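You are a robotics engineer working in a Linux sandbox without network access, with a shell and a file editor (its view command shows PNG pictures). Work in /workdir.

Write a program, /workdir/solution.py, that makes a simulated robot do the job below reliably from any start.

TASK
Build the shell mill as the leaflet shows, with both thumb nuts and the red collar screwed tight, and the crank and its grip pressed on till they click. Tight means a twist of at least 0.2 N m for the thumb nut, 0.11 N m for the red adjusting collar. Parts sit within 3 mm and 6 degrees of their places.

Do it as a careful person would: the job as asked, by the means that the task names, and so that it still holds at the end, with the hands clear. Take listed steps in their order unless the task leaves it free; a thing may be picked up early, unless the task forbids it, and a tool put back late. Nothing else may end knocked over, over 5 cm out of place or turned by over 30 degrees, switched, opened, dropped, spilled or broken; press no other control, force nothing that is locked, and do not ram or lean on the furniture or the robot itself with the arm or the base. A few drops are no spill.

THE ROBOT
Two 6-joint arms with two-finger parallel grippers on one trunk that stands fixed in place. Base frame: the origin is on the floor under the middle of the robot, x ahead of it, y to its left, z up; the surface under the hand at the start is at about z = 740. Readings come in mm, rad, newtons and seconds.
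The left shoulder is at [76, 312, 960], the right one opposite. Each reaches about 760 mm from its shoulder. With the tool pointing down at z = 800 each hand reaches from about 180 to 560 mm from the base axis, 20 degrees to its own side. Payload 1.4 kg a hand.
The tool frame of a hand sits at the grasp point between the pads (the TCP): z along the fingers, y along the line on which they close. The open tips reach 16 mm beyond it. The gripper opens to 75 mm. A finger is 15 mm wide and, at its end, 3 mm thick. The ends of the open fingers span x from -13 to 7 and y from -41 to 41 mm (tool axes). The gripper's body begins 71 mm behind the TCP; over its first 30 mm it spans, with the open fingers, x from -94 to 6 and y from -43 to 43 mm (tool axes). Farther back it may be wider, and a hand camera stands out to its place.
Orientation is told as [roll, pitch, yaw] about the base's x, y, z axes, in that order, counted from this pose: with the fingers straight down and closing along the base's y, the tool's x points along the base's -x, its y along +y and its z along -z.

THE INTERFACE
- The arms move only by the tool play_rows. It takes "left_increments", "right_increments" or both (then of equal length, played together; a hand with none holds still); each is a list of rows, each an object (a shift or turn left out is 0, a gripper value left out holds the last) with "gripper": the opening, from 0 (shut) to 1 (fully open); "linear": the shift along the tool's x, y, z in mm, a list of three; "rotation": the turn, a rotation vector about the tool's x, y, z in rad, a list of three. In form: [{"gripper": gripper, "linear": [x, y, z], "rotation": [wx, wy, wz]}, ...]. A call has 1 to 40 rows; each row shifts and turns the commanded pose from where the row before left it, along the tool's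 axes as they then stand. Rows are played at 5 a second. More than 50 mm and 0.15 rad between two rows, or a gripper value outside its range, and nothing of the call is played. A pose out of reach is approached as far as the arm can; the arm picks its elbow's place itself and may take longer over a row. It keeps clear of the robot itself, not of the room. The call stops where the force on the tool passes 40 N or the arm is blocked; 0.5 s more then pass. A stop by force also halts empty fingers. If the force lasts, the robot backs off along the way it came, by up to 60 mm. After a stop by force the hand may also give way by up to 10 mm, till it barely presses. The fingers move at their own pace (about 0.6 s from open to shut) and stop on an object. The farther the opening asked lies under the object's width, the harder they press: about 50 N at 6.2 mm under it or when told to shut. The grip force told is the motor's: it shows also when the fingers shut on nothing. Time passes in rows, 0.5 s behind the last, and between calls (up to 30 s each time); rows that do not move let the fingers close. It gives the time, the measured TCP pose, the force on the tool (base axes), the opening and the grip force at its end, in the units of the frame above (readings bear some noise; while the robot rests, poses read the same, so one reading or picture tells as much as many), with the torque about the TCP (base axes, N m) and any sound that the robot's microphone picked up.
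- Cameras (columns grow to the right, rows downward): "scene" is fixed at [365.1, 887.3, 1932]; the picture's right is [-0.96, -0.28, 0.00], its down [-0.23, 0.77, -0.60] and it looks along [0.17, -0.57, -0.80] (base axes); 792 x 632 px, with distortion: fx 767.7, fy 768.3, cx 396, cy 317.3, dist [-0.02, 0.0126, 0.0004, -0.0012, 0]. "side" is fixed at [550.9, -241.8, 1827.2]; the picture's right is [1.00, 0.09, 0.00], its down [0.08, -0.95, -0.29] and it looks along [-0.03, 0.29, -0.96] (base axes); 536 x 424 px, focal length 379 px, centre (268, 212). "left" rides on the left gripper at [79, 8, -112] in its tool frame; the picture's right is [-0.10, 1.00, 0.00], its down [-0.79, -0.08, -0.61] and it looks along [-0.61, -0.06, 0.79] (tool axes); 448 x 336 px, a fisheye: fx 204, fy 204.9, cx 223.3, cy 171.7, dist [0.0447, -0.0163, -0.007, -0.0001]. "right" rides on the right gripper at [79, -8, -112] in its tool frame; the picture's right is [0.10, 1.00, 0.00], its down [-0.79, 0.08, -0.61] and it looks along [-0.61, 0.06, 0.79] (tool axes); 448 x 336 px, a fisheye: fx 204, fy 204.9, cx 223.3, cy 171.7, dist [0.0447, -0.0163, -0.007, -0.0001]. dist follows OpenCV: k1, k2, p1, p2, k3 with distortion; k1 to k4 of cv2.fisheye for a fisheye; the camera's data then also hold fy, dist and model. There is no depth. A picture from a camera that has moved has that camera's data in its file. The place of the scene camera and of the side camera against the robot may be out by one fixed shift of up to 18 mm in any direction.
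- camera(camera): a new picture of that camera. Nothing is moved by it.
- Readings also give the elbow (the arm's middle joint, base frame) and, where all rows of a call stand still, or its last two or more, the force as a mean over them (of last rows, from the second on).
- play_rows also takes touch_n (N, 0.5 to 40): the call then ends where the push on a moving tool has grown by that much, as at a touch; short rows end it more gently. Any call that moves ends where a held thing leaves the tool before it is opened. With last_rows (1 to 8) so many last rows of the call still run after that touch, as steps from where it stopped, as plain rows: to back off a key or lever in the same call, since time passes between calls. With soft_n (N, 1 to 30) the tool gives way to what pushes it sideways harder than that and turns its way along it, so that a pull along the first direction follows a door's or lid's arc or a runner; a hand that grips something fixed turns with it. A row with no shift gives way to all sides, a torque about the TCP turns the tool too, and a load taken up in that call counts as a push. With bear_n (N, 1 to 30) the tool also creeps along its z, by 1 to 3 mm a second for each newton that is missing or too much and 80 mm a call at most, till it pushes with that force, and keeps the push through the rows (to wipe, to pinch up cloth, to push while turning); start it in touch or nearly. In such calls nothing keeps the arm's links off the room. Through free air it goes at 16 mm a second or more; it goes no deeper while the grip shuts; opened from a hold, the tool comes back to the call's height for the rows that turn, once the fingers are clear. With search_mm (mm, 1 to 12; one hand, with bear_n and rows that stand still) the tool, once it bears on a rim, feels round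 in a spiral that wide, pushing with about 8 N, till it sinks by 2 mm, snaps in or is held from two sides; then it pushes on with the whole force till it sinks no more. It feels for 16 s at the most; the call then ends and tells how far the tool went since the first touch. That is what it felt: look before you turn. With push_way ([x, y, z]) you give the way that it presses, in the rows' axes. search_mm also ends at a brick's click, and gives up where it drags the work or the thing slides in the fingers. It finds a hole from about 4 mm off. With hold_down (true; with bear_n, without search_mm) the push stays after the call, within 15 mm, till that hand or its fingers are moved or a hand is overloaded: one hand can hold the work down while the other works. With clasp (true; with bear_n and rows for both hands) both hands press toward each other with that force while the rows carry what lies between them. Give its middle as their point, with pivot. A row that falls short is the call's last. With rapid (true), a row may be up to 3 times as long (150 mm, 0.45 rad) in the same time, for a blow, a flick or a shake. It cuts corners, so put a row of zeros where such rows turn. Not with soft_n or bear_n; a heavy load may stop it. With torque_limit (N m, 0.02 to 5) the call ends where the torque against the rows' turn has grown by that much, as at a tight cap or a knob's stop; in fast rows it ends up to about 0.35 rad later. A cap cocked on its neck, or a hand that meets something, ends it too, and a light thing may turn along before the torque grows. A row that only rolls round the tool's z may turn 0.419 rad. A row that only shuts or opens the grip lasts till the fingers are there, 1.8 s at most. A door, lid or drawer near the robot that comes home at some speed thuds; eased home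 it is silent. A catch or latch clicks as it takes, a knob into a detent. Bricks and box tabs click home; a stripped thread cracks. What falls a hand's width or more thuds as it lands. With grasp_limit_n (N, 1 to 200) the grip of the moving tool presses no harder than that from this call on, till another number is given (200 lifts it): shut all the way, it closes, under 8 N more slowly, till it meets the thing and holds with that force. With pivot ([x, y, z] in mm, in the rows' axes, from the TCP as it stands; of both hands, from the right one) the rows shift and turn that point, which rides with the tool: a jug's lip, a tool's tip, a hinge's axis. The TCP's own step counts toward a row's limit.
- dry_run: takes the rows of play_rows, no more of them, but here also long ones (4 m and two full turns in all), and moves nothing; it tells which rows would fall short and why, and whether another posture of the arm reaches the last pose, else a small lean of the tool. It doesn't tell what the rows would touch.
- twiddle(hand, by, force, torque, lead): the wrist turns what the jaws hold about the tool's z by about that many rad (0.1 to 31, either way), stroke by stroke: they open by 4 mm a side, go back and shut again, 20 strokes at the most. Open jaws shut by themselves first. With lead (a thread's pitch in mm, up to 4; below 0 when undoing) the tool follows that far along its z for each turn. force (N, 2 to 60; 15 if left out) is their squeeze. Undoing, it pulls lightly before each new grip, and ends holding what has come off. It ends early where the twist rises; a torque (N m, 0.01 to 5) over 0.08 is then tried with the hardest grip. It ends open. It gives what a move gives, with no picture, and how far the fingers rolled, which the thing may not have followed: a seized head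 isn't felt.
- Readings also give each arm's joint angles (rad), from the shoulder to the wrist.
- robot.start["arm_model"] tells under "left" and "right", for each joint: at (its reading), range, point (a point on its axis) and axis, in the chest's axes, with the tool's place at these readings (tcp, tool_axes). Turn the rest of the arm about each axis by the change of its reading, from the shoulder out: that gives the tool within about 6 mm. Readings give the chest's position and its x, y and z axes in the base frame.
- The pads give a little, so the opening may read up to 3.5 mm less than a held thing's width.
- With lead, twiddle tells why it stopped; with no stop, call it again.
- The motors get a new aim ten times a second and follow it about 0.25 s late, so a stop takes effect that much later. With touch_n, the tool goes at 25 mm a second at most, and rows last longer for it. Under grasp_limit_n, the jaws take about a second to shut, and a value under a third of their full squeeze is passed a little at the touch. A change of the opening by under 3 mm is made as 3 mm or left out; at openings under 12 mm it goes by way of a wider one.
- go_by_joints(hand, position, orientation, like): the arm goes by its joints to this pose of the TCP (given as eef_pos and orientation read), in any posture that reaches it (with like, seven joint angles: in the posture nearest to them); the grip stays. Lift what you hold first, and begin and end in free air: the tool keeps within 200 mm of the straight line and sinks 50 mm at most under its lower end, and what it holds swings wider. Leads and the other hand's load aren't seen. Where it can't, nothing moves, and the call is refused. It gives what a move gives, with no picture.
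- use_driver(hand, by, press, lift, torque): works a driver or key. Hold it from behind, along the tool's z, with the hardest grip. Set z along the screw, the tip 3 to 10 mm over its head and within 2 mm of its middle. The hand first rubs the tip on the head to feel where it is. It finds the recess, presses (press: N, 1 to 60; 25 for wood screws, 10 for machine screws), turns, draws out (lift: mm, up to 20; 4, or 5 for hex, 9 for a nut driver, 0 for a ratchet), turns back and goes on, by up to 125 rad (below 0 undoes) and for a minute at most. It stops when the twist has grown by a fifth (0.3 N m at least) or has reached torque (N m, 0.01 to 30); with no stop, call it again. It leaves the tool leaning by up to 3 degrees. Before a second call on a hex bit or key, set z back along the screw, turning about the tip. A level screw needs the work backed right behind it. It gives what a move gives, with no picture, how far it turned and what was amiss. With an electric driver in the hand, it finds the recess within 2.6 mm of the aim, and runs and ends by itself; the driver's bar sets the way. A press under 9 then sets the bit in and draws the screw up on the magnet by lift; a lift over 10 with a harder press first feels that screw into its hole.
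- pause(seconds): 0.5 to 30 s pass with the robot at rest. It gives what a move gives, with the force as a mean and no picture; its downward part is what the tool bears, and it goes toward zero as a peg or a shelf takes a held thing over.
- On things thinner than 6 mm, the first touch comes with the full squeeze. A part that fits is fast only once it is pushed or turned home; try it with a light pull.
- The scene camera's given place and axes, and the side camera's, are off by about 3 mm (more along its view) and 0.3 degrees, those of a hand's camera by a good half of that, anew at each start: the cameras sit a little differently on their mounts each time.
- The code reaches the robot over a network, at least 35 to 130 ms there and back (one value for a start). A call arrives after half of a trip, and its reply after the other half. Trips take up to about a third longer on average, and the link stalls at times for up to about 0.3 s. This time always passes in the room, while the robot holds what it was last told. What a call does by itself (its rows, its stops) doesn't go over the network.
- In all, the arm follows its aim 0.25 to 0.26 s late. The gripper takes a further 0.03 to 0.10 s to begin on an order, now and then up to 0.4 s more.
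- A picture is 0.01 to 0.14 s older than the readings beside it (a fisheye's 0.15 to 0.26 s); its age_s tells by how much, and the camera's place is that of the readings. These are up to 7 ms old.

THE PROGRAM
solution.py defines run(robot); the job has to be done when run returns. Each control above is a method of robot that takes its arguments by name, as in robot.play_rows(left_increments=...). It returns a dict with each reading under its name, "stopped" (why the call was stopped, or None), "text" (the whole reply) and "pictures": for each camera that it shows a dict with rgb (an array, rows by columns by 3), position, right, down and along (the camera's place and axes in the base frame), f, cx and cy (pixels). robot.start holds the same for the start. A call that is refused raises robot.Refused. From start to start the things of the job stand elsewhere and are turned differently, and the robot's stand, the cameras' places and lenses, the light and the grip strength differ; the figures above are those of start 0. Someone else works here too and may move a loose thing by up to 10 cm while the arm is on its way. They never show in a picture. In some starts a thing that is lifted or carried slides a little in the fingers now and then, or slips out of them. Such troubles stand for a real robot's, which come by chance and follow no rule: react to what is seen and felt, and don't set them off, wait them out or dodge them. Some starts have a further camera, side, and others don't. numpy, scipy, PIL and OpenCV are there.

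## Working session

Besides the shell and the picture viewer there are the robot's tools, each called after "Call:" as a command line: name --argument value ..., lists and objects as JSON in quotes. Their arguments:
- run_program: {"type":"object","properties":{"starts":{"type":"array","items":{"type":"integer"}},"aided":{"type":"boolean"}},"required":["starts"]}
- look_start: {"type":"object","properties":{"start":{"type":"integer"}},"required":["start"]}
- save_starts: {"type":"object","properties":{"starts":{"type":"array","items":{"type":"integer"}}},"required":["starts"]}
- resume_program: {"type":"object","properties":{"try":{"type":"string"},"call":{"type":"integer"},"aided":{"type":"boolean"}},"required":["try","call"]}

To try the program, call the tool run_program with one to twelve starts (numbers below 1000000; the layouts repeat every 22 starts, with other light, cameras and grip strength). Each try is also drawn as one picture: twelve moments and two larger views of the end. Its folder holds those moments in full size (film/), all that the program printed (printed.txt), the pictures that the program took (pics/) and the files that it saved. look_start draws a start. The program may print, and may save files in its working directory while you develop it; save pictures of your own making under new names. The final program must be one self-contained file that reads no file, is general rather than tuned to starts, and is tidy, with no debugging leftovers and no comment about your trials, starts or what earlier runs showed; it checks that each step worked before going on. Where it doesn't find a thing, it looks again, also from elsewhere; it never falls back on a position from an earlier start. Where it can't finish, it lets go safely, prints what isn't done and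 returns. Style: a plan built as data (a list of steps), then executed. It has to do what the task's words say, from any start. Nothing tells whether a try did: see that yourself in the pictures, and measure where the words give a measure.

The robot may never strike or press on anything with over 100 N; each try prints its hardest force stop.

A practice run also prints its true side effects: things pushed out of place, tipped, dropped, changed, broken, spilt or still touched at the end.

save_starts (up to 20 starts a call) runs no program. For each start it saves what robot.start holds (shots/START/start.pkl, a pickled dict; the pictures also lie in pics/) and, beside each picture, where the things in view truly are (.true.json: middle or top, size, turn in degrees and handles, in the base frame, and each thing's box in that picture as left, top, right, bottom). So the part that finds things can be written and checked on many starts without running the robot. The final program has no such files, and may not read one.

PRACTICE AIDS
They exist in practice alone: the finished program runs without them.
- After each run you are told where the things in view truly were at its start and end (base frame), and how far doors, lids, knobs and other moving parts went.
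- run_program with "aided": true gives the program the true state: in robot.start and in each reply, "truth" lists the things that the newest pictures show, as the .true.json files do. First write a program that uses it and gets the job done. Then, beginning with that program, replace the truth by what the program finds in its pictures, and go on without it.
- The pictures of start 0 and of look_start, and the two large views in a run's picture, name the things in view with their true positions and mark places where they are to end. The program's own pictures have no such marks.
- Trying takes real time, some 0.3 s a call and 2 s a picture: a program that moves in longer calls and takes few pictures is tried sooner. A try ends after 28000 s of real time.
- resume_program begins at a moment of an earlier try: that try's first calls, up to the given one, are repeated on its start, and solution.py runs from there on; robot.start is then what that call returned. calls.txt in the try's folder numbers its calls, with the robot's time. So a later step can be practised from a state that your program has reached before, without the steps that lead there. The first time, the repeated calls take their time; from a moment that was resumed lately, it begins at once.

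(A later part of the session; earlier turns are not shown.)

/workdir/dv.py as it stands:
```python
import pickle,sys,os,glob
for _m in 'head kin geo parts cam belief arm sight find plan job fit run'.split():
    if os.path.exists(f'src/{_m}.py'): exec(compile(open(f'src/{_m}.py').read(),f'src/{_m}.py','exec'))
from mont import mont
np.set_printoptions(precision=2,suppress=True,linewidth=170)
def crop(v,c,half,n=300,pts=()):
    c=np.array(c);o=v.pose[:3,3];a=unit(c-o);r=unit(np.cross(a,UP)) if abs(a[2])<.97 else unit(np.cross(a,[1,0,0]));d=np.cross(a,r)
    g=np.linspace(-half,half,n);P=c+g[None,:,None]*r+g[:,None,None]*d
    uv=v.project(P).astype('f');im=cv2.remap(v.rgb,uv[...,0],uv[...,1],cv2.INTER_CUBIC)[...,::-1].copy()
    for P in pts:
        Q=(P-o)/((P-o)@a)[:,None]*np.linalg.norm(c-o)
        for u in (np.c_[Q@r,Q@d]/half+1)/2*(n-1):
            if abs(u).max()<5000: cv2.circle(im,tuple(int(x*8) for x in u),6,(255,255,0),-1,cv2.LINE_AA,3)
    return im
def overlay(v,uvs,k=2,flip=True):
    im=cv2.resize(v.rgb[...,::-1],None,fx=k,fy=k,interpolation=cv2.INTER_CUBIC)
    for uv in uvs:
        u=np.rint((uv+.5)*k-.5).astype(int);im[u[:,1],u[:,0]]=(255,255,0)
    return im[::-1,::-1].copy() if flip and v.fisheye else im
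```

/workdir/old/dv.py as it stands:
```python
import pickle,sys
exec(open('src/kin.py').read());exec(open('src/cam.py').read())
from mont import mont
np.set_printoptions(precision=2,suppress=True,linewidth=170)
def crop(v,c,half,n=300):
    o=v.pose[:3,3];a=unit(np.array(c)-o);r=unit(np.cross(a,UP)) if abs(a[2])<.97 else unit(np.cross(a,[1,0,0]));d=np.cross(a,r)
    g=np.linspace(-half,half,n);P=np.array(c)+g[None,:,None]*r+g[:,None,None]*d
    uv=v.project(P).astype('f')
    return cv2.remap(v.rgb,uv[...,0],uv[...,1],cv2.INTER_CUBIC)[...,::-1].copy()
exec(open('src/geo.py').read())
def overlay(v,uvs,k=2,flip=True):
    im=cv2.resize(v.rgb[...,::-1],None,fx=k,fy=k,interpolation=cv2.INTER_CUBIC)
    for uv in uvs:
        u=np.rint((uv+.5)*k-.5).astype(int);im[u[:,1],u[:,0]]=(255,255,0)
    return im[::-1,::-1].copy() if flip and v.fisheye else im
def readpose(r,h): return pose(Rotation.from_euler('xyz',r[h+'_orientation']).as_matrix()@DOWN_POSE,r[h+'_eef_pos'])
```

```bash
cd /workdir && sed -n 2140,2684p solution.py
```

```text
        raise Setback(f"the {body.name} can't be turned the right way")

    def move_to_free_spot(self, body, keep_clear=()):
        move = self.fetch(body, self.halts(body, body.kind.rests[:1], keep_clear), keep_clear)
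        self.put_down(move.arm, move.place)

    def clear_way(self, body, places):
        """Moves the other loose parts out of the room that a part takes up in these poses."""
        swept = apply(places, body.shape.skin).reshape(-1, 3)
        for part in self.parts.values():
            if part is not body and part.known and KDTree(swept).query(apply(part.pose, part.shape.skin))[0].min() < 12:
                self.move_to_free_spot(part, [swept])
        return swept

    def free_hands(self):
        """Puts down what is still held and parks the arms."""
        for arm in sorted(self.arms.values(), key=lambda arm: (bool(arm.held), arm.gap)):
            if arm.held:
                self.track(arm, [self.look(arm.name)])
                self.set_aside(arm)
            elif arm.gap > 2:
                arm.set_gap(arm.gap + SPARE_GAP / 2)
            self.park(arm)


# ---------------------------------------------------------------- fitting parts to the mill

STAGE, RUN_UP = 15.0, 16.0
SHADOW = 145.0  # half the width of the strip behind the mill that the built mill shuts off
HARDEST_PUSH = 34.0
WRIST_FRICTION = 0.21  # how much of a twist reading (N m) may be the joints' own friction
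HEADINGS = np.arange(120, -121, -5) * DEGREE


@dataclass
class Gate:
    """A narrow place on a part's way: where its origin is then, in the frame of a guide, and how far off it may be."""
    guide: str
    point: tuple
    leeway: float = 1.1


@dataclass
class Step:
    """A step of the leaflet: the skill that does it, the part, and its seat in the mill's frame.

    slack is how far short of its seat the part may be let go, travel how far it is pushed or screwed after it is
    set on, lead its thread's pitch, and twist what makes it tight (N m)."""
    skill: str
    part: str
    seat: tuple
    gates: tuple
    slack: float = 0.0
    travel: float = 0.0
    lead: float = 0.0
    twist: float = 0.0


def sits(place, seat, travel):
    """Tells whether a pose is that of a seat, or lies up to travel above it."""
    off = inverse(seat) @ place
    return norm(off[:3, 3] - UP * np.clip(off[2, 3], 0, travel)) < 3 and lean_of(off) < (8 if travel else 5)


class Fitter(Bench):
    """Fits parts to the mill with one hand while the other hand's camera watches from the side."""

    def seat_of(self, step):
        return self.mill.pose @ pose(position=step.seat)

    def gate_pose(self, gate, seat):
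        return pose(seat[:3, :3], apply(self.named(gate.guide).pose, gate.point))

    def post_watcher(self, arm, places, rise=0.45):
        """Brings the other hand's camera to where it shows the held part in all these poses, from the side."""
        body, watcher = arm.held, self.other(arm)
        self.shut_jaws(watcher)
        ahead = unit((body.middle - arm.camera[:3, 3]) * [1, 1, 0])
        points = apply(places, [*body.shape.skin[::1 + len(body.shape.skin) // 10], *circle(1, 1)]).reshape(-1, 3)
        space = Space(self, watcher, other_joints=[arm.joints, *arm.joints_at(places @ inverse(body.local))])
        self.travel(watcher, space.viewpoints(points, lambda offsets: norm(offsets) / 90 + 3 * (
            unit(offsets * [1, 1, 0]) @ ahead) ** 2 + 4.5 * rise * abs(unit(offsets)[:, 2] - rise))[:6])

    def observe(self, arm, guide=None):
        """Finds the held part with both cameras, and a guide that can lean or swing."""
        views = [self.look(name) for name in self.arms]
        self.check_mill(views)
        if arm.held:
            self.track(arm, views)
        if guide in self.parts:
            body = self.parts[guide]
            if guide == "spindle":
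                body.put(self.mill.pose @ pose(position=SPINDLE_SEAT), tilt=1.5, level=0.4, height=0.3)
            body.doubt(level=0.3, yaw=4.0)
            self.lock(views, [body])
        return views

    def advance(self, arm, place, back, pace):
        """Moves the held part to a pose in short stages, till it is there or sticks; gives by how much it misses."""
        body = arm.held
        length = (body.pose - place)[:3, 3] @ back
        for left in np.linspace(length, 0, 2 + int(abs(length) / STAGE))[1:]:
            self.steer(arm, shifted(place, back * left), pace=pace, free=False)
            if (body.pose - place)[:3, 3] @ back > left + 4:
                break
        return (body.pose - place)[:3, 3]

    def ease_in(self, arm, place, back, pace, forces):
        """Advances the held part; where it sticks, pushes it on and toward its line. Tells if it got there."""
        body = arm.held
        for force in (*forces, None):
            miss = self.advance(arm, place, back, pace)
            if miss @ back < 3.5 or force is None:
                return miss @ back < 3.5
            aside = miss - back * (miss @ back)
            arm.exert(shifted(place, back * (miss @ back - 2)) @ inverse(body.local), [0.4, 0.8, 1, 1, 0.6, 0.3],
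                      force=-force * (back + 0.4 * aside / max(norm(aside), 1.5)))

    def shake_free(self, arm, back):
        """Eases the grip for a moment, so that a part that binds can line itself up with its guide."""
        arm.set_gap(0.0, grasp_limit_n=3 + 25 * arm.load)
        arm.exert(arm.tool, [1, 1, 0], force=-back)
        arm.set_gap(0.0, grasp_limit_n=FULL_SQUEEZE)

    def pass_gate(self, arm, gate, seat, back):
        """Lines the held part up before a gate and moves it through: by turns from a standstill and with a run-up."""
        body, run_up = arm.held, False
        for leeway in gate.leeway + np.linspace(0, 1.2, 8):
            place = self.gate_pose(gate, seat)
            if (body.pose - place)[:3, 3] @ back < 10:
                self.steer(arm, shifted(place, back * RUN_UP), free=False)
            self.steer(arm, shifted(place, back * 5), pace=3.0)
            self.observe(arm, gate.guide)
            place = self.gate_pose(gate, seat)
            if norm(np.cross((body.pose - place)[:3, 3], back)) > leeway:
                continue
            beyond = shifted(place, -back * min(8.0, (place - seat)[:3, 3] @ back))
            if run_up:
                self.steer(arm, shifted(place, back * RUN_UP), free=False)
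                self.steer(arm, beyond, pace=3.0, free=False)
            if self.ease_in(arm, beyond, back, 2.0, () if gate.guide == "spindle" else (2.5,)):
                return
            run_up = not run_up
        raise Setback(f"the {body.name} doesn't go on")

    def insert(self, arm, gates, place, way, short=0.0):
        """Takes the held part along a way and through its gates to a pose, or till it is a little short of that."""
        body, back, entry, first = arm.held, unit(way), shifted(place, way), self.gate_pose(gates[0], place)
        self.carry(arm, shifted(entry, UP * 25 * (1 - back[2])))
        self.post_watcher(arm, np.array([shifted(first, 8 * back), first, shifted(place, back * short)]))
        self.observe(arm, gates[0].guide)
        try:
            for gate in gates:
                self.pass_gate(arm, gate, place, back)
            if not self.named(gates[0].guide).fitted:
                place = shifted(place, (self.gate_pose(gates[0], place) - first)[:3, 3])
            if not self.ease_in(arm, shifted(place, back * short), back, 5.0, (2.5, 2.5)):
                self.shake_free(arm, back)
                self.ease_in(arm, shifted(place, back * short), back, 5.0, (2.5, 4.0))
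            if (body.pose - place)[:3, 3] @ back > short + 6:
                raise Setback(f"the {body.name} sticks short of its place")
        except Setback:
            if arm.held:
                self.advance(arm, entry, -back, 6.0)
            raise

    def bring(self, step, goal, keep_clear=()):
        """Fetches a step's part and takes it through the gates to a stop; gives the move that did it."""
        move = self.fetch(self.parts[step.part], [goal], keep_clear)
        self.insert(move.arm, step.gates, move.place, goal.way, move.short)
        return move

    def way_down(self, step):
        """The stop where a step's part comes to rest, with a way that begins above all that stands under it."""
        rest = shifted(self.seat_of(step), UP * step.travel)
        over_gate = (self.gate_pose(step.gates[0], rest) - rest)[2, 3] + 20
        return Stop(rest, UP * max(over_gate, self.headroom(self.parts[step.part], rest)), step.slack)

    def check_seat(self, body, seat, views, travel=0.0):
        """Makes sure that the views show a part on its seat, or up to travel above it; then it counts as fitted."""
        body.score = self.lock(views, [body])[body]
        if body.score < SUPPORTED or not sits(body.pose, seat, travel):
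            body.put(None)
            raise Setback(f"the {body.name} doesn't sit in its place")
        body.hand_to(self.mill)

    def leave(self, arm, rest, travel=0.0):
        """Lets go of a part and checks that it comes to rest as it should, up to travel above its seat."""
        body = arm.held
        try:
            self.let_go(arm, 5 * UP - 25 * arm.tool[:3, 2])
        finally:
            body.put(None)
        views = self.observe(arm)
        body.put(rest, level=1.0, height=1.5 + travel / 5, yaw=4.0, tilt=1.5)
        self.check_seat(body, shifted(rest, -UP * travel), views, travel)
        self.park(self.other(arm))

    @contextmanager
    def holding(self, body, move, seat):
        """Holds a part that the mill bears, and whatever happens leaves it there."""
        self.take(body, move)
        move.arm.lag.take_load(0.0)
        try:
            yield
        finally:
            if move.arm.held:
                self.leave(move.arm, seat)

    def find_on_mill(self, step):
        """Looks for a part on its seat and on its way there; it stays unknown if it isn't seen."""
        body, seat = self.parts[step.part], self.seat_of(step)
        way = (self.gate_pose(step.gates[0], seat) - seat)[:3, 3]
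        places = shifted(seat, np.outer(np.arange(0, norm(way) + 4, 3), unit(way)))
        points, views = apply(places, [body.pivot])[:, 0], []
        for arm in self.arms.values():
            self.shut_jaws(arm)
            views += [self.view(arm, points, lambda offsets: norm(offsets) / 90 + 4 * abs(unit(offsets)[:, 2] - rise))
                      for rise in (0.7, 0.3)]
        self.check_mill(views)
        doubt = spreads(tilt=4, yaw=6, level=2, height=2)
        fits = [refine(views, body.shape, place, self.things, doubt) for place in places]
        place, body.score = max(fits, key=lambda fit: fit[1])
        if body.score > 0.33:
            body.put(place, level=1.0, height=1.0, yaw=3.0, tilt=2.0)
            if sits(place, seat, step.travel) and step.skill != "gather":
                body.hand_to(self.mill)

    def recover(self, step):
        """After a setback: frees the hands, and looks on the mill for a part that was last seen there."""
        self.unsettle()
        self.free_hands()
        body, middle = self.parts[step.part], self.mill.middle
        view = self.view(self.nearer_arm(middle), [middle], lambda offsets: norm(offsets - [-200, 0, 200]) / 50)
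        self.check_mill([view])
        if body.lost and norm((body.last_seen - self.seat_of(step)[:3, 3])[:2]) < 60:
            self.find_on_mill(step)

    def perform(self, step):
        getattr(self, step.skill)(step)
        if step.travel:
            self.unsettle()

    def lower(self, step):
        """Brings a part down to where it rests."""
        if not self.parts[step.part].fitted:
            move = self.bring(step, self.way_down(step))
            self.leave(move.arm, move.place, step.travel)

    def stow(self, arm):
        """Stands the held spindle or brush back in its holder."""
        body, spot = arm.held, HOLDERS[arm.held.name]
        places = self.sockets.pose @ pose(position=spot) @ body.kind.likenesses
        joints = arm.joints_at(places @ inverse(body.local))
        costs = strain(arm, joints) + strain(arm, arm.joints_at(shifted(places, UP * 40) @ inverse(body.local)))
        tried = np.isfinite(costs)
        self.park(self.other(arm))
        room = Space(self, arm, [body]).room(joints[tried], arm.gap + SPARE_GAP)
        costs[tried] += abs(joints[tried, 4] - 1.57) - room / 4
        self.insert(arm, [Gate("sockets", spot + UP * 18, 1.5)], places[costs.argmin()], UP * 40)
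        self.leave(arm, places[costs.argmin()])
        body.hand_to(None)

    def set_aside(self, arm):
        if arm.held.name in HOLDERS and lean_of(arm.held.pose) < 30 and self.setbacks < 5:
            self.stow(arm)
        else:
            super().set_aside(arm)

    def lanes(self, body):
        """Stops for the spindle in the bore of a part, whose ways tow the part to where it is easy to take."""
        router, skin = Router(self, body), apply(body.pose, body.shape.skin)
        hook = pose(position=apply(body.pose, UP * max(body.shape.skin[:, 2].max() - 13, 3)))
        lanes, radius = [], norm(body.shape.skin[:, :2]).max()
        for x, y in itertools.product(BOARD[1, 0] + radius + np.array([10, 35]), (-240, -200, -160, 160, 200, 240)):
            way = (apply(self.plank.pose, [x, y, 0]) - hook[:3, 3]) * [1, 1, 0]
            swept = (skin + np.linspace(0.1, 1, 20)[:, None, None] * way).reshape(-1, 3)
            if router.spaces[0].tree.query(swept)[0].min() > 6 and self.open_air(swept + 12 * UP).min() > 0:
                lanes.append(Stop(hook, way, cost=router.hardship(shifted(body.pose, way)) + norm(way) / 100))
        return lanes

    def tow(self, body, lanes):
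        """Puts the spindle's tip in the bore of a part and draws the part out from behind the mill."""
        move = self.fetch(self.parts["spindle"], lanes)
        arm, entry = move.arm, shifted(move.place, UP * 30)
        self.carry(arm, entry)
        self.post_watcher(arm, np.array([entry, shifted(entry, -UP * 15)]), rise=0.9)
        self.observe(arm, body.name)
        gate, depth = Gate(body.name, UP * (body.shape.skin[:, 2].max() + 1), 1.2), (move.place - body.pose)[2, 3]
        self.insert(arm, [gate], pose(entry[:3, :3], apply(body.pose, UP * depth)), UP * 30)
        self.park(self.other(arm))
        goal = shifted(arm.held.pose, move.stop.way)
        body.put(shifted(body.pose, move.stop.way), level=3.0, yaw=20.0, tilt=0.3, height=0.3)
        self.steer(arm, goal, pace=6.0, free=False)
        self.steer(arm, shifted(arm.held.pose, UP * 30), pace=4.0)
        self.track(arm, [self.look(arm.name)])
        self.stow(arm)

    def is_hidden(self, body):
        x, y, _ = apply(inverse(self.plank.pose), body.middle)
        return x > BOARD[1, 0] and abs(y) < SHADOW

    def gather(self, step):
        """Brings the parts that lie behind the mill nearer while it is still bare; leaves those that won't come."""
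        hidden = [body for body in self.things if self.is_hidden(body) and self.setbacks < 6]
        for body in reversed(hidden) if self.setbacks % 2 else hidden:
            self.confirm(body)
            hard = Router(self, body).hardship(body.pose) > 1.5
            bored = body.shape.distance(np.outer(np.arange(7.7, 40, 4), UP)).min() > 4 and lean_of(body.pose) < 8
            lanes = self.lanes(body) if hard and bored else []
            if lanes:
                self.tow(body, lanes)
                self.confirm(body)
            else:
                self.move_to_free_spot(body)
            if self.is_hidden(body):
                raise Setback(f"the {body.name} still lies behind the mill")

    def swing_of(self, body):
        """How far the crank or its grip is swung round the spindle from where it belongs."""
        x, y, _ = apply(inverse(self.mill.pose) @ body.pose, 2 * body.pivot)
        return math.atan2(x, -y)

    def true_up(self, arm):
        """Swings the held crank or grip round the spindle to where it belongs."""
        self.post_watcher(arm, arm.held.pose[None])
        goal = arm.tool
        for _ in range(5):
            self.observe(arm)
            swing = self.swing_of(arm.held)
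            if abs(swing) < 0.015:
                break
            goal = turned(goal, -UP * np.clip(swing, -0.15, 0.15), self.mill.pose[:3, 3])
            arm.glide(goal, pace=3.0, free=False)

    def push_home(self, arm):
        """Pushes the held part down in ever harder pulses till it clicks."""
        body, might, arm.clicks = arm.held, min(HARDEST_PUSH, arm.might(arm.joints)), 0
        for force in (*np.minimum((14, 24, 28, 31, 34, 34), might), might + 4, might + 8):
            if arm.held and not body.clicked:
                ramp = np.linspace(1 / force, 1, 2 + int(force / (7 if force <= might else 15)))
                with suppress(Setback):
                    arm.exert(arm.tool, [*ramp, *ramp[::-1], 0], force=-force * UP)
                body.clicked = arm.clicks > 0

    def press(self, step):
        """Sets a part on its pin, takes it in the firmest hold and pushes it home."""
        self.lower(step)
        body, seat = self.parts[step.part], self.seat_of(step)
        stop = Stop(body.pose, UP * 30, push=HARDEST_PUSH)
        move = Router(self, body).first_move(stop, [stop], list)
        with self.holding(body, move, seat):
            self.push_home(move.arm)
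            if not (body.clicked and move.arm.held):
                raise Setback(f"the {body.name} doesn't click home")
            self.true_up(move.arm)
        if abs(self.swing_of(body)) > 0.033:
            raise Setback(f"the {body.name} has swung aside")

    def slide(self, step):
        """Sets the drawer into its opening, then takes it by the knob and slides it home."""
        body, seat, back = self.parts[step.part], self.seat_of(step), -self.mill.pose[:3, 0]
        rest, gate = shifted(seat, back * step.travel), self.gate_pose(step.gates[0], seat)
        goal = Stop(shifted(rest, UP * (gate - rest)[2, 3]), back * ((gate - rest)[:3, 3] @ back + 16), slack=1.0)
        if not body.known or norm(np.cross((body.pose - seat)[:3, 3], back)) > 5:
            swept = self.clear_way(body, shifted(goal.place, np.outer([0, 0.5, 1], goal.way)))
            arm = self.bring(step, goal, [swept]).arm
            self.steer(arm, shifted(rest, -UP), pace=2.0, free=False)
            self.let_go(arm, UP * 35)
            body.put(rest, level=2.0, yaw=2.0, tilt=0.3, height=0.3)
            self.park(self.other(arm))
        self.confirm(body)
        move = Router(self, body).first_move(Stop(body.pose, UP * 35), [Stop(seat, back * step.travel)], list)
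        with self.holding(body, move, seat):
            self.ease_in(move.arm, shifted(seat, -8 * back), back, 5.0, [4.0])
            self.steer(move.arm, shifted(body.pose, -back), free=False)

    def screw(self, step):
        """Sets a part on its thread and runs it down; if the step names a twist, also tightens it."""
        self.lower(step)
        body, turner = self.parts[step.part], Turner(self, step)
        turner.run_down()
        self.let_go(turner.arm, 5 * UP - 25 * turner.arm.tool[:3, 2])
        self.unsettle()
        body.doubt(height=2.0, tilt=1.0, level=0.5)
        views = [self.look(turner.arm.name)]
        self.check_seat(body, self.seat_of(step), views)


class Turner:
    """Screws a part down an upright thread, stroke by stroke, with the arm that can swing farthest round it."""

    def __init__(self, world, step):
        self.world, self.step, self.body = world, step, world.parts[step.part]
        self.bite = Bite(self.body.kind.bites[0].point + 2.2 * UP, self.body.kind.bites[0].width)
        strokes = [stroke for arm in world.arms.values() for stroke in self.strokes(arm)]
        if not strokes:
            raise Setback(f"no hand can turn the {step.part}")
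        self.arm, self.pitch, self.first, self.last = max(strokes, key=lambda stroke: stroke[2] - stroke[3] - stroke[1])
        self.heading = (self.first + self.last) / 2

    def strokes(self, arm):
        """The swings that an arm has reach and room for: the arm, the hand's pitch, its first and last heading."""
        space = Space(self.world, arm, [self.body], [self.world.other(arm).home])
        for pitch in np.radians([35, 40, 45, 50, 55]):
            tools = self.seat @ self.bite.tools(HEADINGS, np.full_like(HEADINGS, pitch))
            fits = np.max([strain(arm, arm.joints_at(shifted(tools, UP * height))) for height in (0, 10)], 0) < 1
            if fits.any():
                fits[fits] = space.room(arm.joints_at(tools[fits]), self.bite.width + SPARE_GAP) > 3
            for first, end in np.flatnonzero(np.diff(fits, prepend=False, append=False)).reshape(-1, 2):
                yield arm, pitch, HEADINGS[first] - 0.1, HEADINGS[end - 1] + 0.1

    @property
    def seat(self):
        return self.world.seat_of(self.step)

    @property
    def height(self):
        return (self.body.pose - self.seat)[2, 3]

    @property
    def twist(self):
        return self.arm.reply[self.arm.name + "_wrist_torque"][2]

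    def swing(self, heading, hump=0.0, **options):
        shares = np.sin(np.linspace(0, math.pi / 2, 3 + int(abs(heading - self.heading) / 0.2))[1:]) ** 2
        headings, self.heading = self.heading + (heading - self.heading) * shares, heading
        tools = self.body.pose @ self.bite.tools(headings, np.full_like(headings, self.pitch))
        self.arm.follow(self.arm.joints_at(shifted(tools, np.outer(shares < 1, UP * hump))), rapid=True, **options)

    def reach_round(self, heading):
        """Opens the jaws and swings them round the part to a new heading."""
        self.arm.set_gap(self.bite.width + SPARE_GAP)
        self.swing(heading, hump=4.0)
        if norm((self.arm.tool - self.body.pose @ self.bite.tools(heading, self.pitch))[:3, 3]) > 6:
            raise Setback(f"the hand is caught on its way round the {self.body.name}")

    def turns_freely(self, pieces):
        """Makes a stroke in a light grip; ends it where the part resists or slips between the jaws."""
        self.arm.set_gap(0.0, grasp_limit_n=10)
        for index, heading in enumerate(np.linspace(self.heading, self.last, pieces + 1)[1:]):
            gap = self.arm.gap
            try:
                self.swing(heading, free=False)
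            except Setback:
                x, y, _ = (inverse(self.body.pose) @ self.arm.tool)[:3, 1]
                self.heading = math.atan2(-x, y)
                return False
            if self.twist > 0.2 or (index and abs(self.arm.gap - gap) > 0.45):
                return False
        return True

    def tighten(self, wish):
        """Twists the part ever harder in a firm grip, till it withstands a twist; gives the twists felt."""
        arm, felt = self.arm, [0.0]
        self.reach_round(0.7 * self.first + 0.3 * self.last)
        arm.set_gap(0.0, grasp_limit_n=FULL_SQUEEZE)
        start, effort, angle = arm.tool, 1.8 * wish, 0.0
        while min(felt[-2:]) < wish and len(felt) < 20 and self.heading + angle > self.last - 0.12:
            arm.exert(turned(start, UP * angle, self.seat[:3, 3]), [1, 1], twist=-UP * effort)
            before, angle = angle, turn_vector(arm.tool @ inverse(start))[2]
            felt.append(self.twist)
            if abs(angle - before) < 0.035:
                effort = np.clip(effort + 1.2 * (wish + 0.06 - self.twist), effort, 4 * wish)
        self.heading += angle
        arm.exert(turned(start, UP * angle, self.seat[:3, 3]), [0])
        return felt

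    def run_down(self):
        """Turns the part till it is tight, or with no twist asked till it is at the height of its seat."""
        arm, body, step, snug = self.arm, self.body, self.step, False
        sink, wish = step.lead * (self.first - self.last) / (2 * math.pi), step.twist + WRIST_FRICTION
        body.put(shifted(self.seat, UP * self.height), level=0.3, height=0.5)
        self.world.reach_for(arm, body, self.bite.tools(self.heading, self.pitch), self.bite.width)
        for count in range(8 + int(1.5 * self.height / sink)):
            if not snug:
                self.reach_round(self.first)
                near = self.height < 2.2
                if near or count % 3 == 0:
                    body.doubt(height=0.6)
                    self.world.lock([self.world.look(arm.name)], [body])
                if not step.twist and self.height < 0.9:
                    return
                if self.turns_freely(3 if near and step.twist else 1) or not near:
                    body.local = shifted(body.local, -UP * sink)
                    continue
            felt = self.tighten(wish) if step.twist else [wish]
            if min(felt[-2:]) >= wish:
                return
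            snug = np.median(felt[-5:]) > WRIST_FRICTION
        raise Setback(f"the {body.name} doesn't come tight")


# ---------------------------------------------------------------- the plan

SPINDLE_SEAT = (0, 0, 61.3)
ON_SPINDLE = Gate("spindle", (0, 0, 146))
ON_STUDS = Gate("base", (0, 0, STUD_TOP))
LEFT_STUD, RIGHT_STUD = (Gate("base", (0, side * STUD_Y, STUD_TOP)) for side in (1, -1))
ATTEMPTS = 12

PLAN = [
    Step("slide", "drawer", (-18.5, 0, 7.5), [Gate("base", (-107, 0, 12.5), 1.4)], travel=55),
    Step("gather", "spindle", HOLDERS["spindle"], [Gate("sockets", HOLDERS["spindle"] + UP * 18)]),
    Step("lower", "foot", (0, 0, 58), [Gate("base", (0, 0, 68))], slack=6),
    Step("lower", "spindle", SPINDLE_SEAT, [Gate("foot", (0, 0, 20), 1.5)], slack=3),
    Step("lower", "sweeper", (0, 0, 82), [ON_SPINDLE], slack=50),
    Step("lower", "cone", (0, 0, 94), [ON_SPINDLE], slack=50),
    Step("lower", "worm", (0, 0, 118), [ON_SPINDLE], slack=50),
    Step("lower", "housing", (0, 0, 68), [ON_STUDS], slack=50),
    Step("lower", "ring", (0, 0, 94), [Gate("housing", (0, 0, 32), 1.5)], slack=10),
    Step("lower", "hopper", (0, 0, 120), [Gate("base", (0, 0, STUD_TOP - 29))], slack=10),
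    Step("lower", "guard", (0, 0, 143.5), [ON_SPINDLE], slack=30),
    Step("lower", "bridge", (0, 0, 160), [Gate("spindle", (0, 0, 146), 3.0), ON_STUDS], slack=10),
    Step("lower", "top", (0, 0, 166), [ON_SPINDLE, Gate("bridge", (0, 0, 20))], slack=6),
    Step("screw", "left nut", (0, STUD_Y, 170), [LEFT_STUD], travel=8, lead=1.25),
    Step("screw", "right nut", (0, -STUD_Y, 170), [RIGHT_STUD], travel=8, lead=1.25, twist=0.2),
    Step("screw", "left nut", (0, STUD_Y, 170), [LEFT_STUD], travel=8, lead=1.25, twist=0.2),
    Step("screw", "collar", (0, 0, 172), [Gate("bridge", (0, 0, 29))], travel=4.5, lead=1.75, twist=0.11),
    Step("press", "crank", (0, 0, 196.5), [Gate("collar", (0, 0, 35))], travel=2.5),
    Step("lower", "brush", (*CUP, 8), [Gate("base", (*CUP, 29))], slack=6),
    Step("press", "grip", (0, -73.5, 202), [Gate("crank", (0, -73.5, 22))], travel=3),
]


def persevere(fitter, action, remedy):
    """Tries an action, and after each setback a remedy and then the action again; tells if it worked."""
    for fitter.setbacks in range(ATTEMPTS):
        try:
            if fitter.setbacks:
                remedy()
            action()
            return True
        except Exception as trouble:  # a refused call or a failed fit counts too: the hands must still be freed
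            print("Setback:", trouble)
    return False


def run(robot):
    fitter, left = Fitter(robot, dict.fromkeys(step.part for step in PLAN)), list(PLAN)
    if persevere(fitter, fitter.prepare, lambda: None):
        while left and persevere(fitter, lambda: fitter.perform(left[0]), lambda: fitter.recover(left[0])):
            left.pop(0)
        persevere(fitter, fitter.free_hands, lambda: None)
    print("Not done: " + ", ".join(f"{step.skill} ({step.part})" for step in left) if left else "The mill is built.")
```

```bash
cd /workdir && ls runs/048_start2020 && cat runs/048_start2020/printed.txt | head -30 && tail -150 runs/048_start2020/calls.txt | cut -c1-150 | grep -n camera | head -80; cat sh.py; ls runs/048_start2020/pics | tail -150 | grep png | tr '\n' ' '
```

```text
calls.txt
film
film.png
pics
printed.txt
solution.py
Setback: the crank has slipped out of the jaws
Setback: no grasp brings the crank to its place
Setback: no grasp brings the crank to its place
Setback: no grasp brings the crank to its place
Setback: no grasp brings the crank to its place
Setback: no grasp brings the crank to its place
Setback: no grasp brings the crank to its place
Setback: no grasp brings the crank to its place
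Setback: no grasp brings the crank to its place
Setback: no grasp brings the crank to its place
Setback: no grasp brings the crank to its place
Setback: no grasp brings the crank to its place
Not done: press (crank), lower (brush), press (grip)
2:1280 2222.3 s camera
5:1283 2229.7 s camera
7:1285 2234.2 s camera
9:1287 2236.8 s camera
11:1289 2239.3 s camera
13:1291 2242.7 s camera
15:1293 2246.8 s camera
18:1296 2258.9 s camera
20:1298 2265.7 s camera
22:1300 2270.6 s camera
24:1302 2277.5 s camera
28:1306 2302.8 s camera
30:1308 2305.5 s camera
32:1310 2308.2 s camera
34:1312 2313.0 s camera
36:1314 2318.6 s camera
38:1316 2323.4 s camera
40:1318 2327.7 s camera
44:1322 2352.8 s camera
46:1324 2354.9 s camera
48:1326 2357.4 s camera
50:1328 2361.1 s camera
52:1330 2364.7 s camera
54:1332 2368.1 s camera
56:1334 2372.1 s camera
60:1338 2396.9 s camera
62:1340 2399.6 s camera
64:1342 2405.3 s camera
66:1344 2410.7 s camera
68:1346 2413.7 s camera
70:1348 2417.2 s camera
72:1350 2425.7 s camera
74:1352 2429.8 s camera
76:1354 2433.0 s camera
78:1356 2442.6 s camera
80:1358 2446.8 s camera
82:1360 2450.8 s camera
84:1362 2457.8 s camera
88:1366 2484.3 s camera
90:1368 2488.3 s camera
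92:1370 2491.7 s camera
94:1372 2499.6 s camera
96:1374 2507.8 s camera
98:1376 2510.9 s camera
100:1378 2514.8 s camera
104:1382 2539.4 s camera
106:1384 2543.3 s camera
108:1386 2547.3 s camera
110:1388 2552.5 s camera
112:1390 2559.6 s camera
114:1392 2563.3 s camera
116:1394 2568.4 s camera
120:1398 2593.4 s camera
122:1400 2597.3 s camera
124:1402 2601.5 s camera
126:1404 2605.7 s camera
128:1406 2610.4 s camera
130:1408 2618.8 s camera
132:1410 2629.0 s camera
136:1414 2654.4 s camera
138:1416 2657.1 s camera
140:1418 2659.4 s camera
142:1420 2664.8 s camera
144:1422 2671.9 s camera
146:1424 2675.1 s camera
148:1426 2679.0 s camera
# sh.py run calls(a-b,c) [half] [n] [overlay] [focus]
from dv import *
import json
def rundir(r): return f'runs/{r}' if os.path.isdir(f'runs/{r}') else sorted(glob.glob(f'runs/{r}*'))[-1]
def views(r):
    d=rundir(r);R=pickle.load(open(d+'/rec.pkl','rb'));F=[f for f in sorted(glob.glob(d+'/pics/*.png'),key=lambda f:int(os.path.basename(f).split('_')[0])) if not os.path.basename(f).startswith('000')]
    return list(zip(R,F[len(F)-len(R):]))
def getv(rec,f):
    J=json.load(open(f[:-3]+'json'));J['rgb']=cv2.imread(f)[...,::-1];v=View(rec['name'],J);v.pose=rec['pose']
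    v.hands=[x for t,g in rec['tools'].values() for x in[(PALM.shape,t)]+[(FINGER.shape,t@pose(np.diag([1,s,1]),[0,s*g/2,0])) for s in(-1,1)]];return v
def shape(n): return MILL.shape if n=='base' else SOCKETS.shape if n=='sockets' else KINDS[n.split()[-1]].shape
if __name__=='__main__':
    a=sys.argv[1:]+[None]*5;half=float(a[2] or 35);n=int(a[3] or 220);ov=int(a[4] or 1);ims=[];lb=[]
    if os.path.exists('v/a.jpg'): os.remove('v/a.jpg')
    rg=[[int(x) for x in p.split('-')] for p in a[1].split(',')]
    for rec,f in views(a[0]):
        if not any(r[0]<=rec['call']<=r[-1] for r in rg): continue
        v=getv(rec,f);T=rec['things'];fo=a[5] or rec['focus']
        if half==0: ims.append(v.rgb[::-1,::-1,::-1].copy());lb.append(f"{rec['call']}{rec['name'][0]}");continue
        c=apply(T[fo],shape(fo).middle) if fo in T else c if fo[0].isalpha() else apply(T['base'],eval(fo))
        for o in ([0,1] if ov==2 else [ov]):
            pts=[Sight(v,shape(k),p,v.hands+[(shape(j),q) for j,q in T.items() if j!=k]).points for k,p in T.items() if norm(apply(p,shape(k).middle)-c)<150] if o else []
            ims.append(crop(v,c,half,n,pts));lb.append(f"{rec['call']}{rec['name'][0]}")
    if os.path.exists('v/a.jpg'): os.remove('v/a.jpg')
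    mont(ims,'v/a.jpg',1800//ims[0].shape[1],1,lb)
650_right.png 659_left.png 660_right.png 665_left.png 668_left.png 670_left.png 674_left.png 678_left.png 679_right.png 681_left.png 682_right.png 685_left.png 686_right.png 694_left.png 695_right.png 700_right.png 703_right.png 705_right.png 711_right.png 715_left.png 716_right.png 718_left.png 719_right.png 722_left.png 723_right.png 730_left.png 731_right.png 735_right.png 740_left.png 742_left.png 747_left.png 750_left.png 751_right.png 753_left.png 754_right.png 757_left.png 758_right.png 761_left.png 762_right.png 765_left.png 766_right.png 773_left.png 774_right.png 778_left.png 780_left.png 784_left.png 798_left.png 811_left.png 825_left.png 838_left.png 851_left.png 865_left.png 870_left.png 875_left.png 880_left.png 885_left.png 888_left.png 892_left.png 896_right.png 898_right.png 902_right.png 905_left.png 906_right.png 908_left.png 909_right.png 914_left.png 915_right.png 919_right.png 921_right.png 925_right.png 939_right.png 952_right.png 965_right.png 979_right.png 992_right.png 
```

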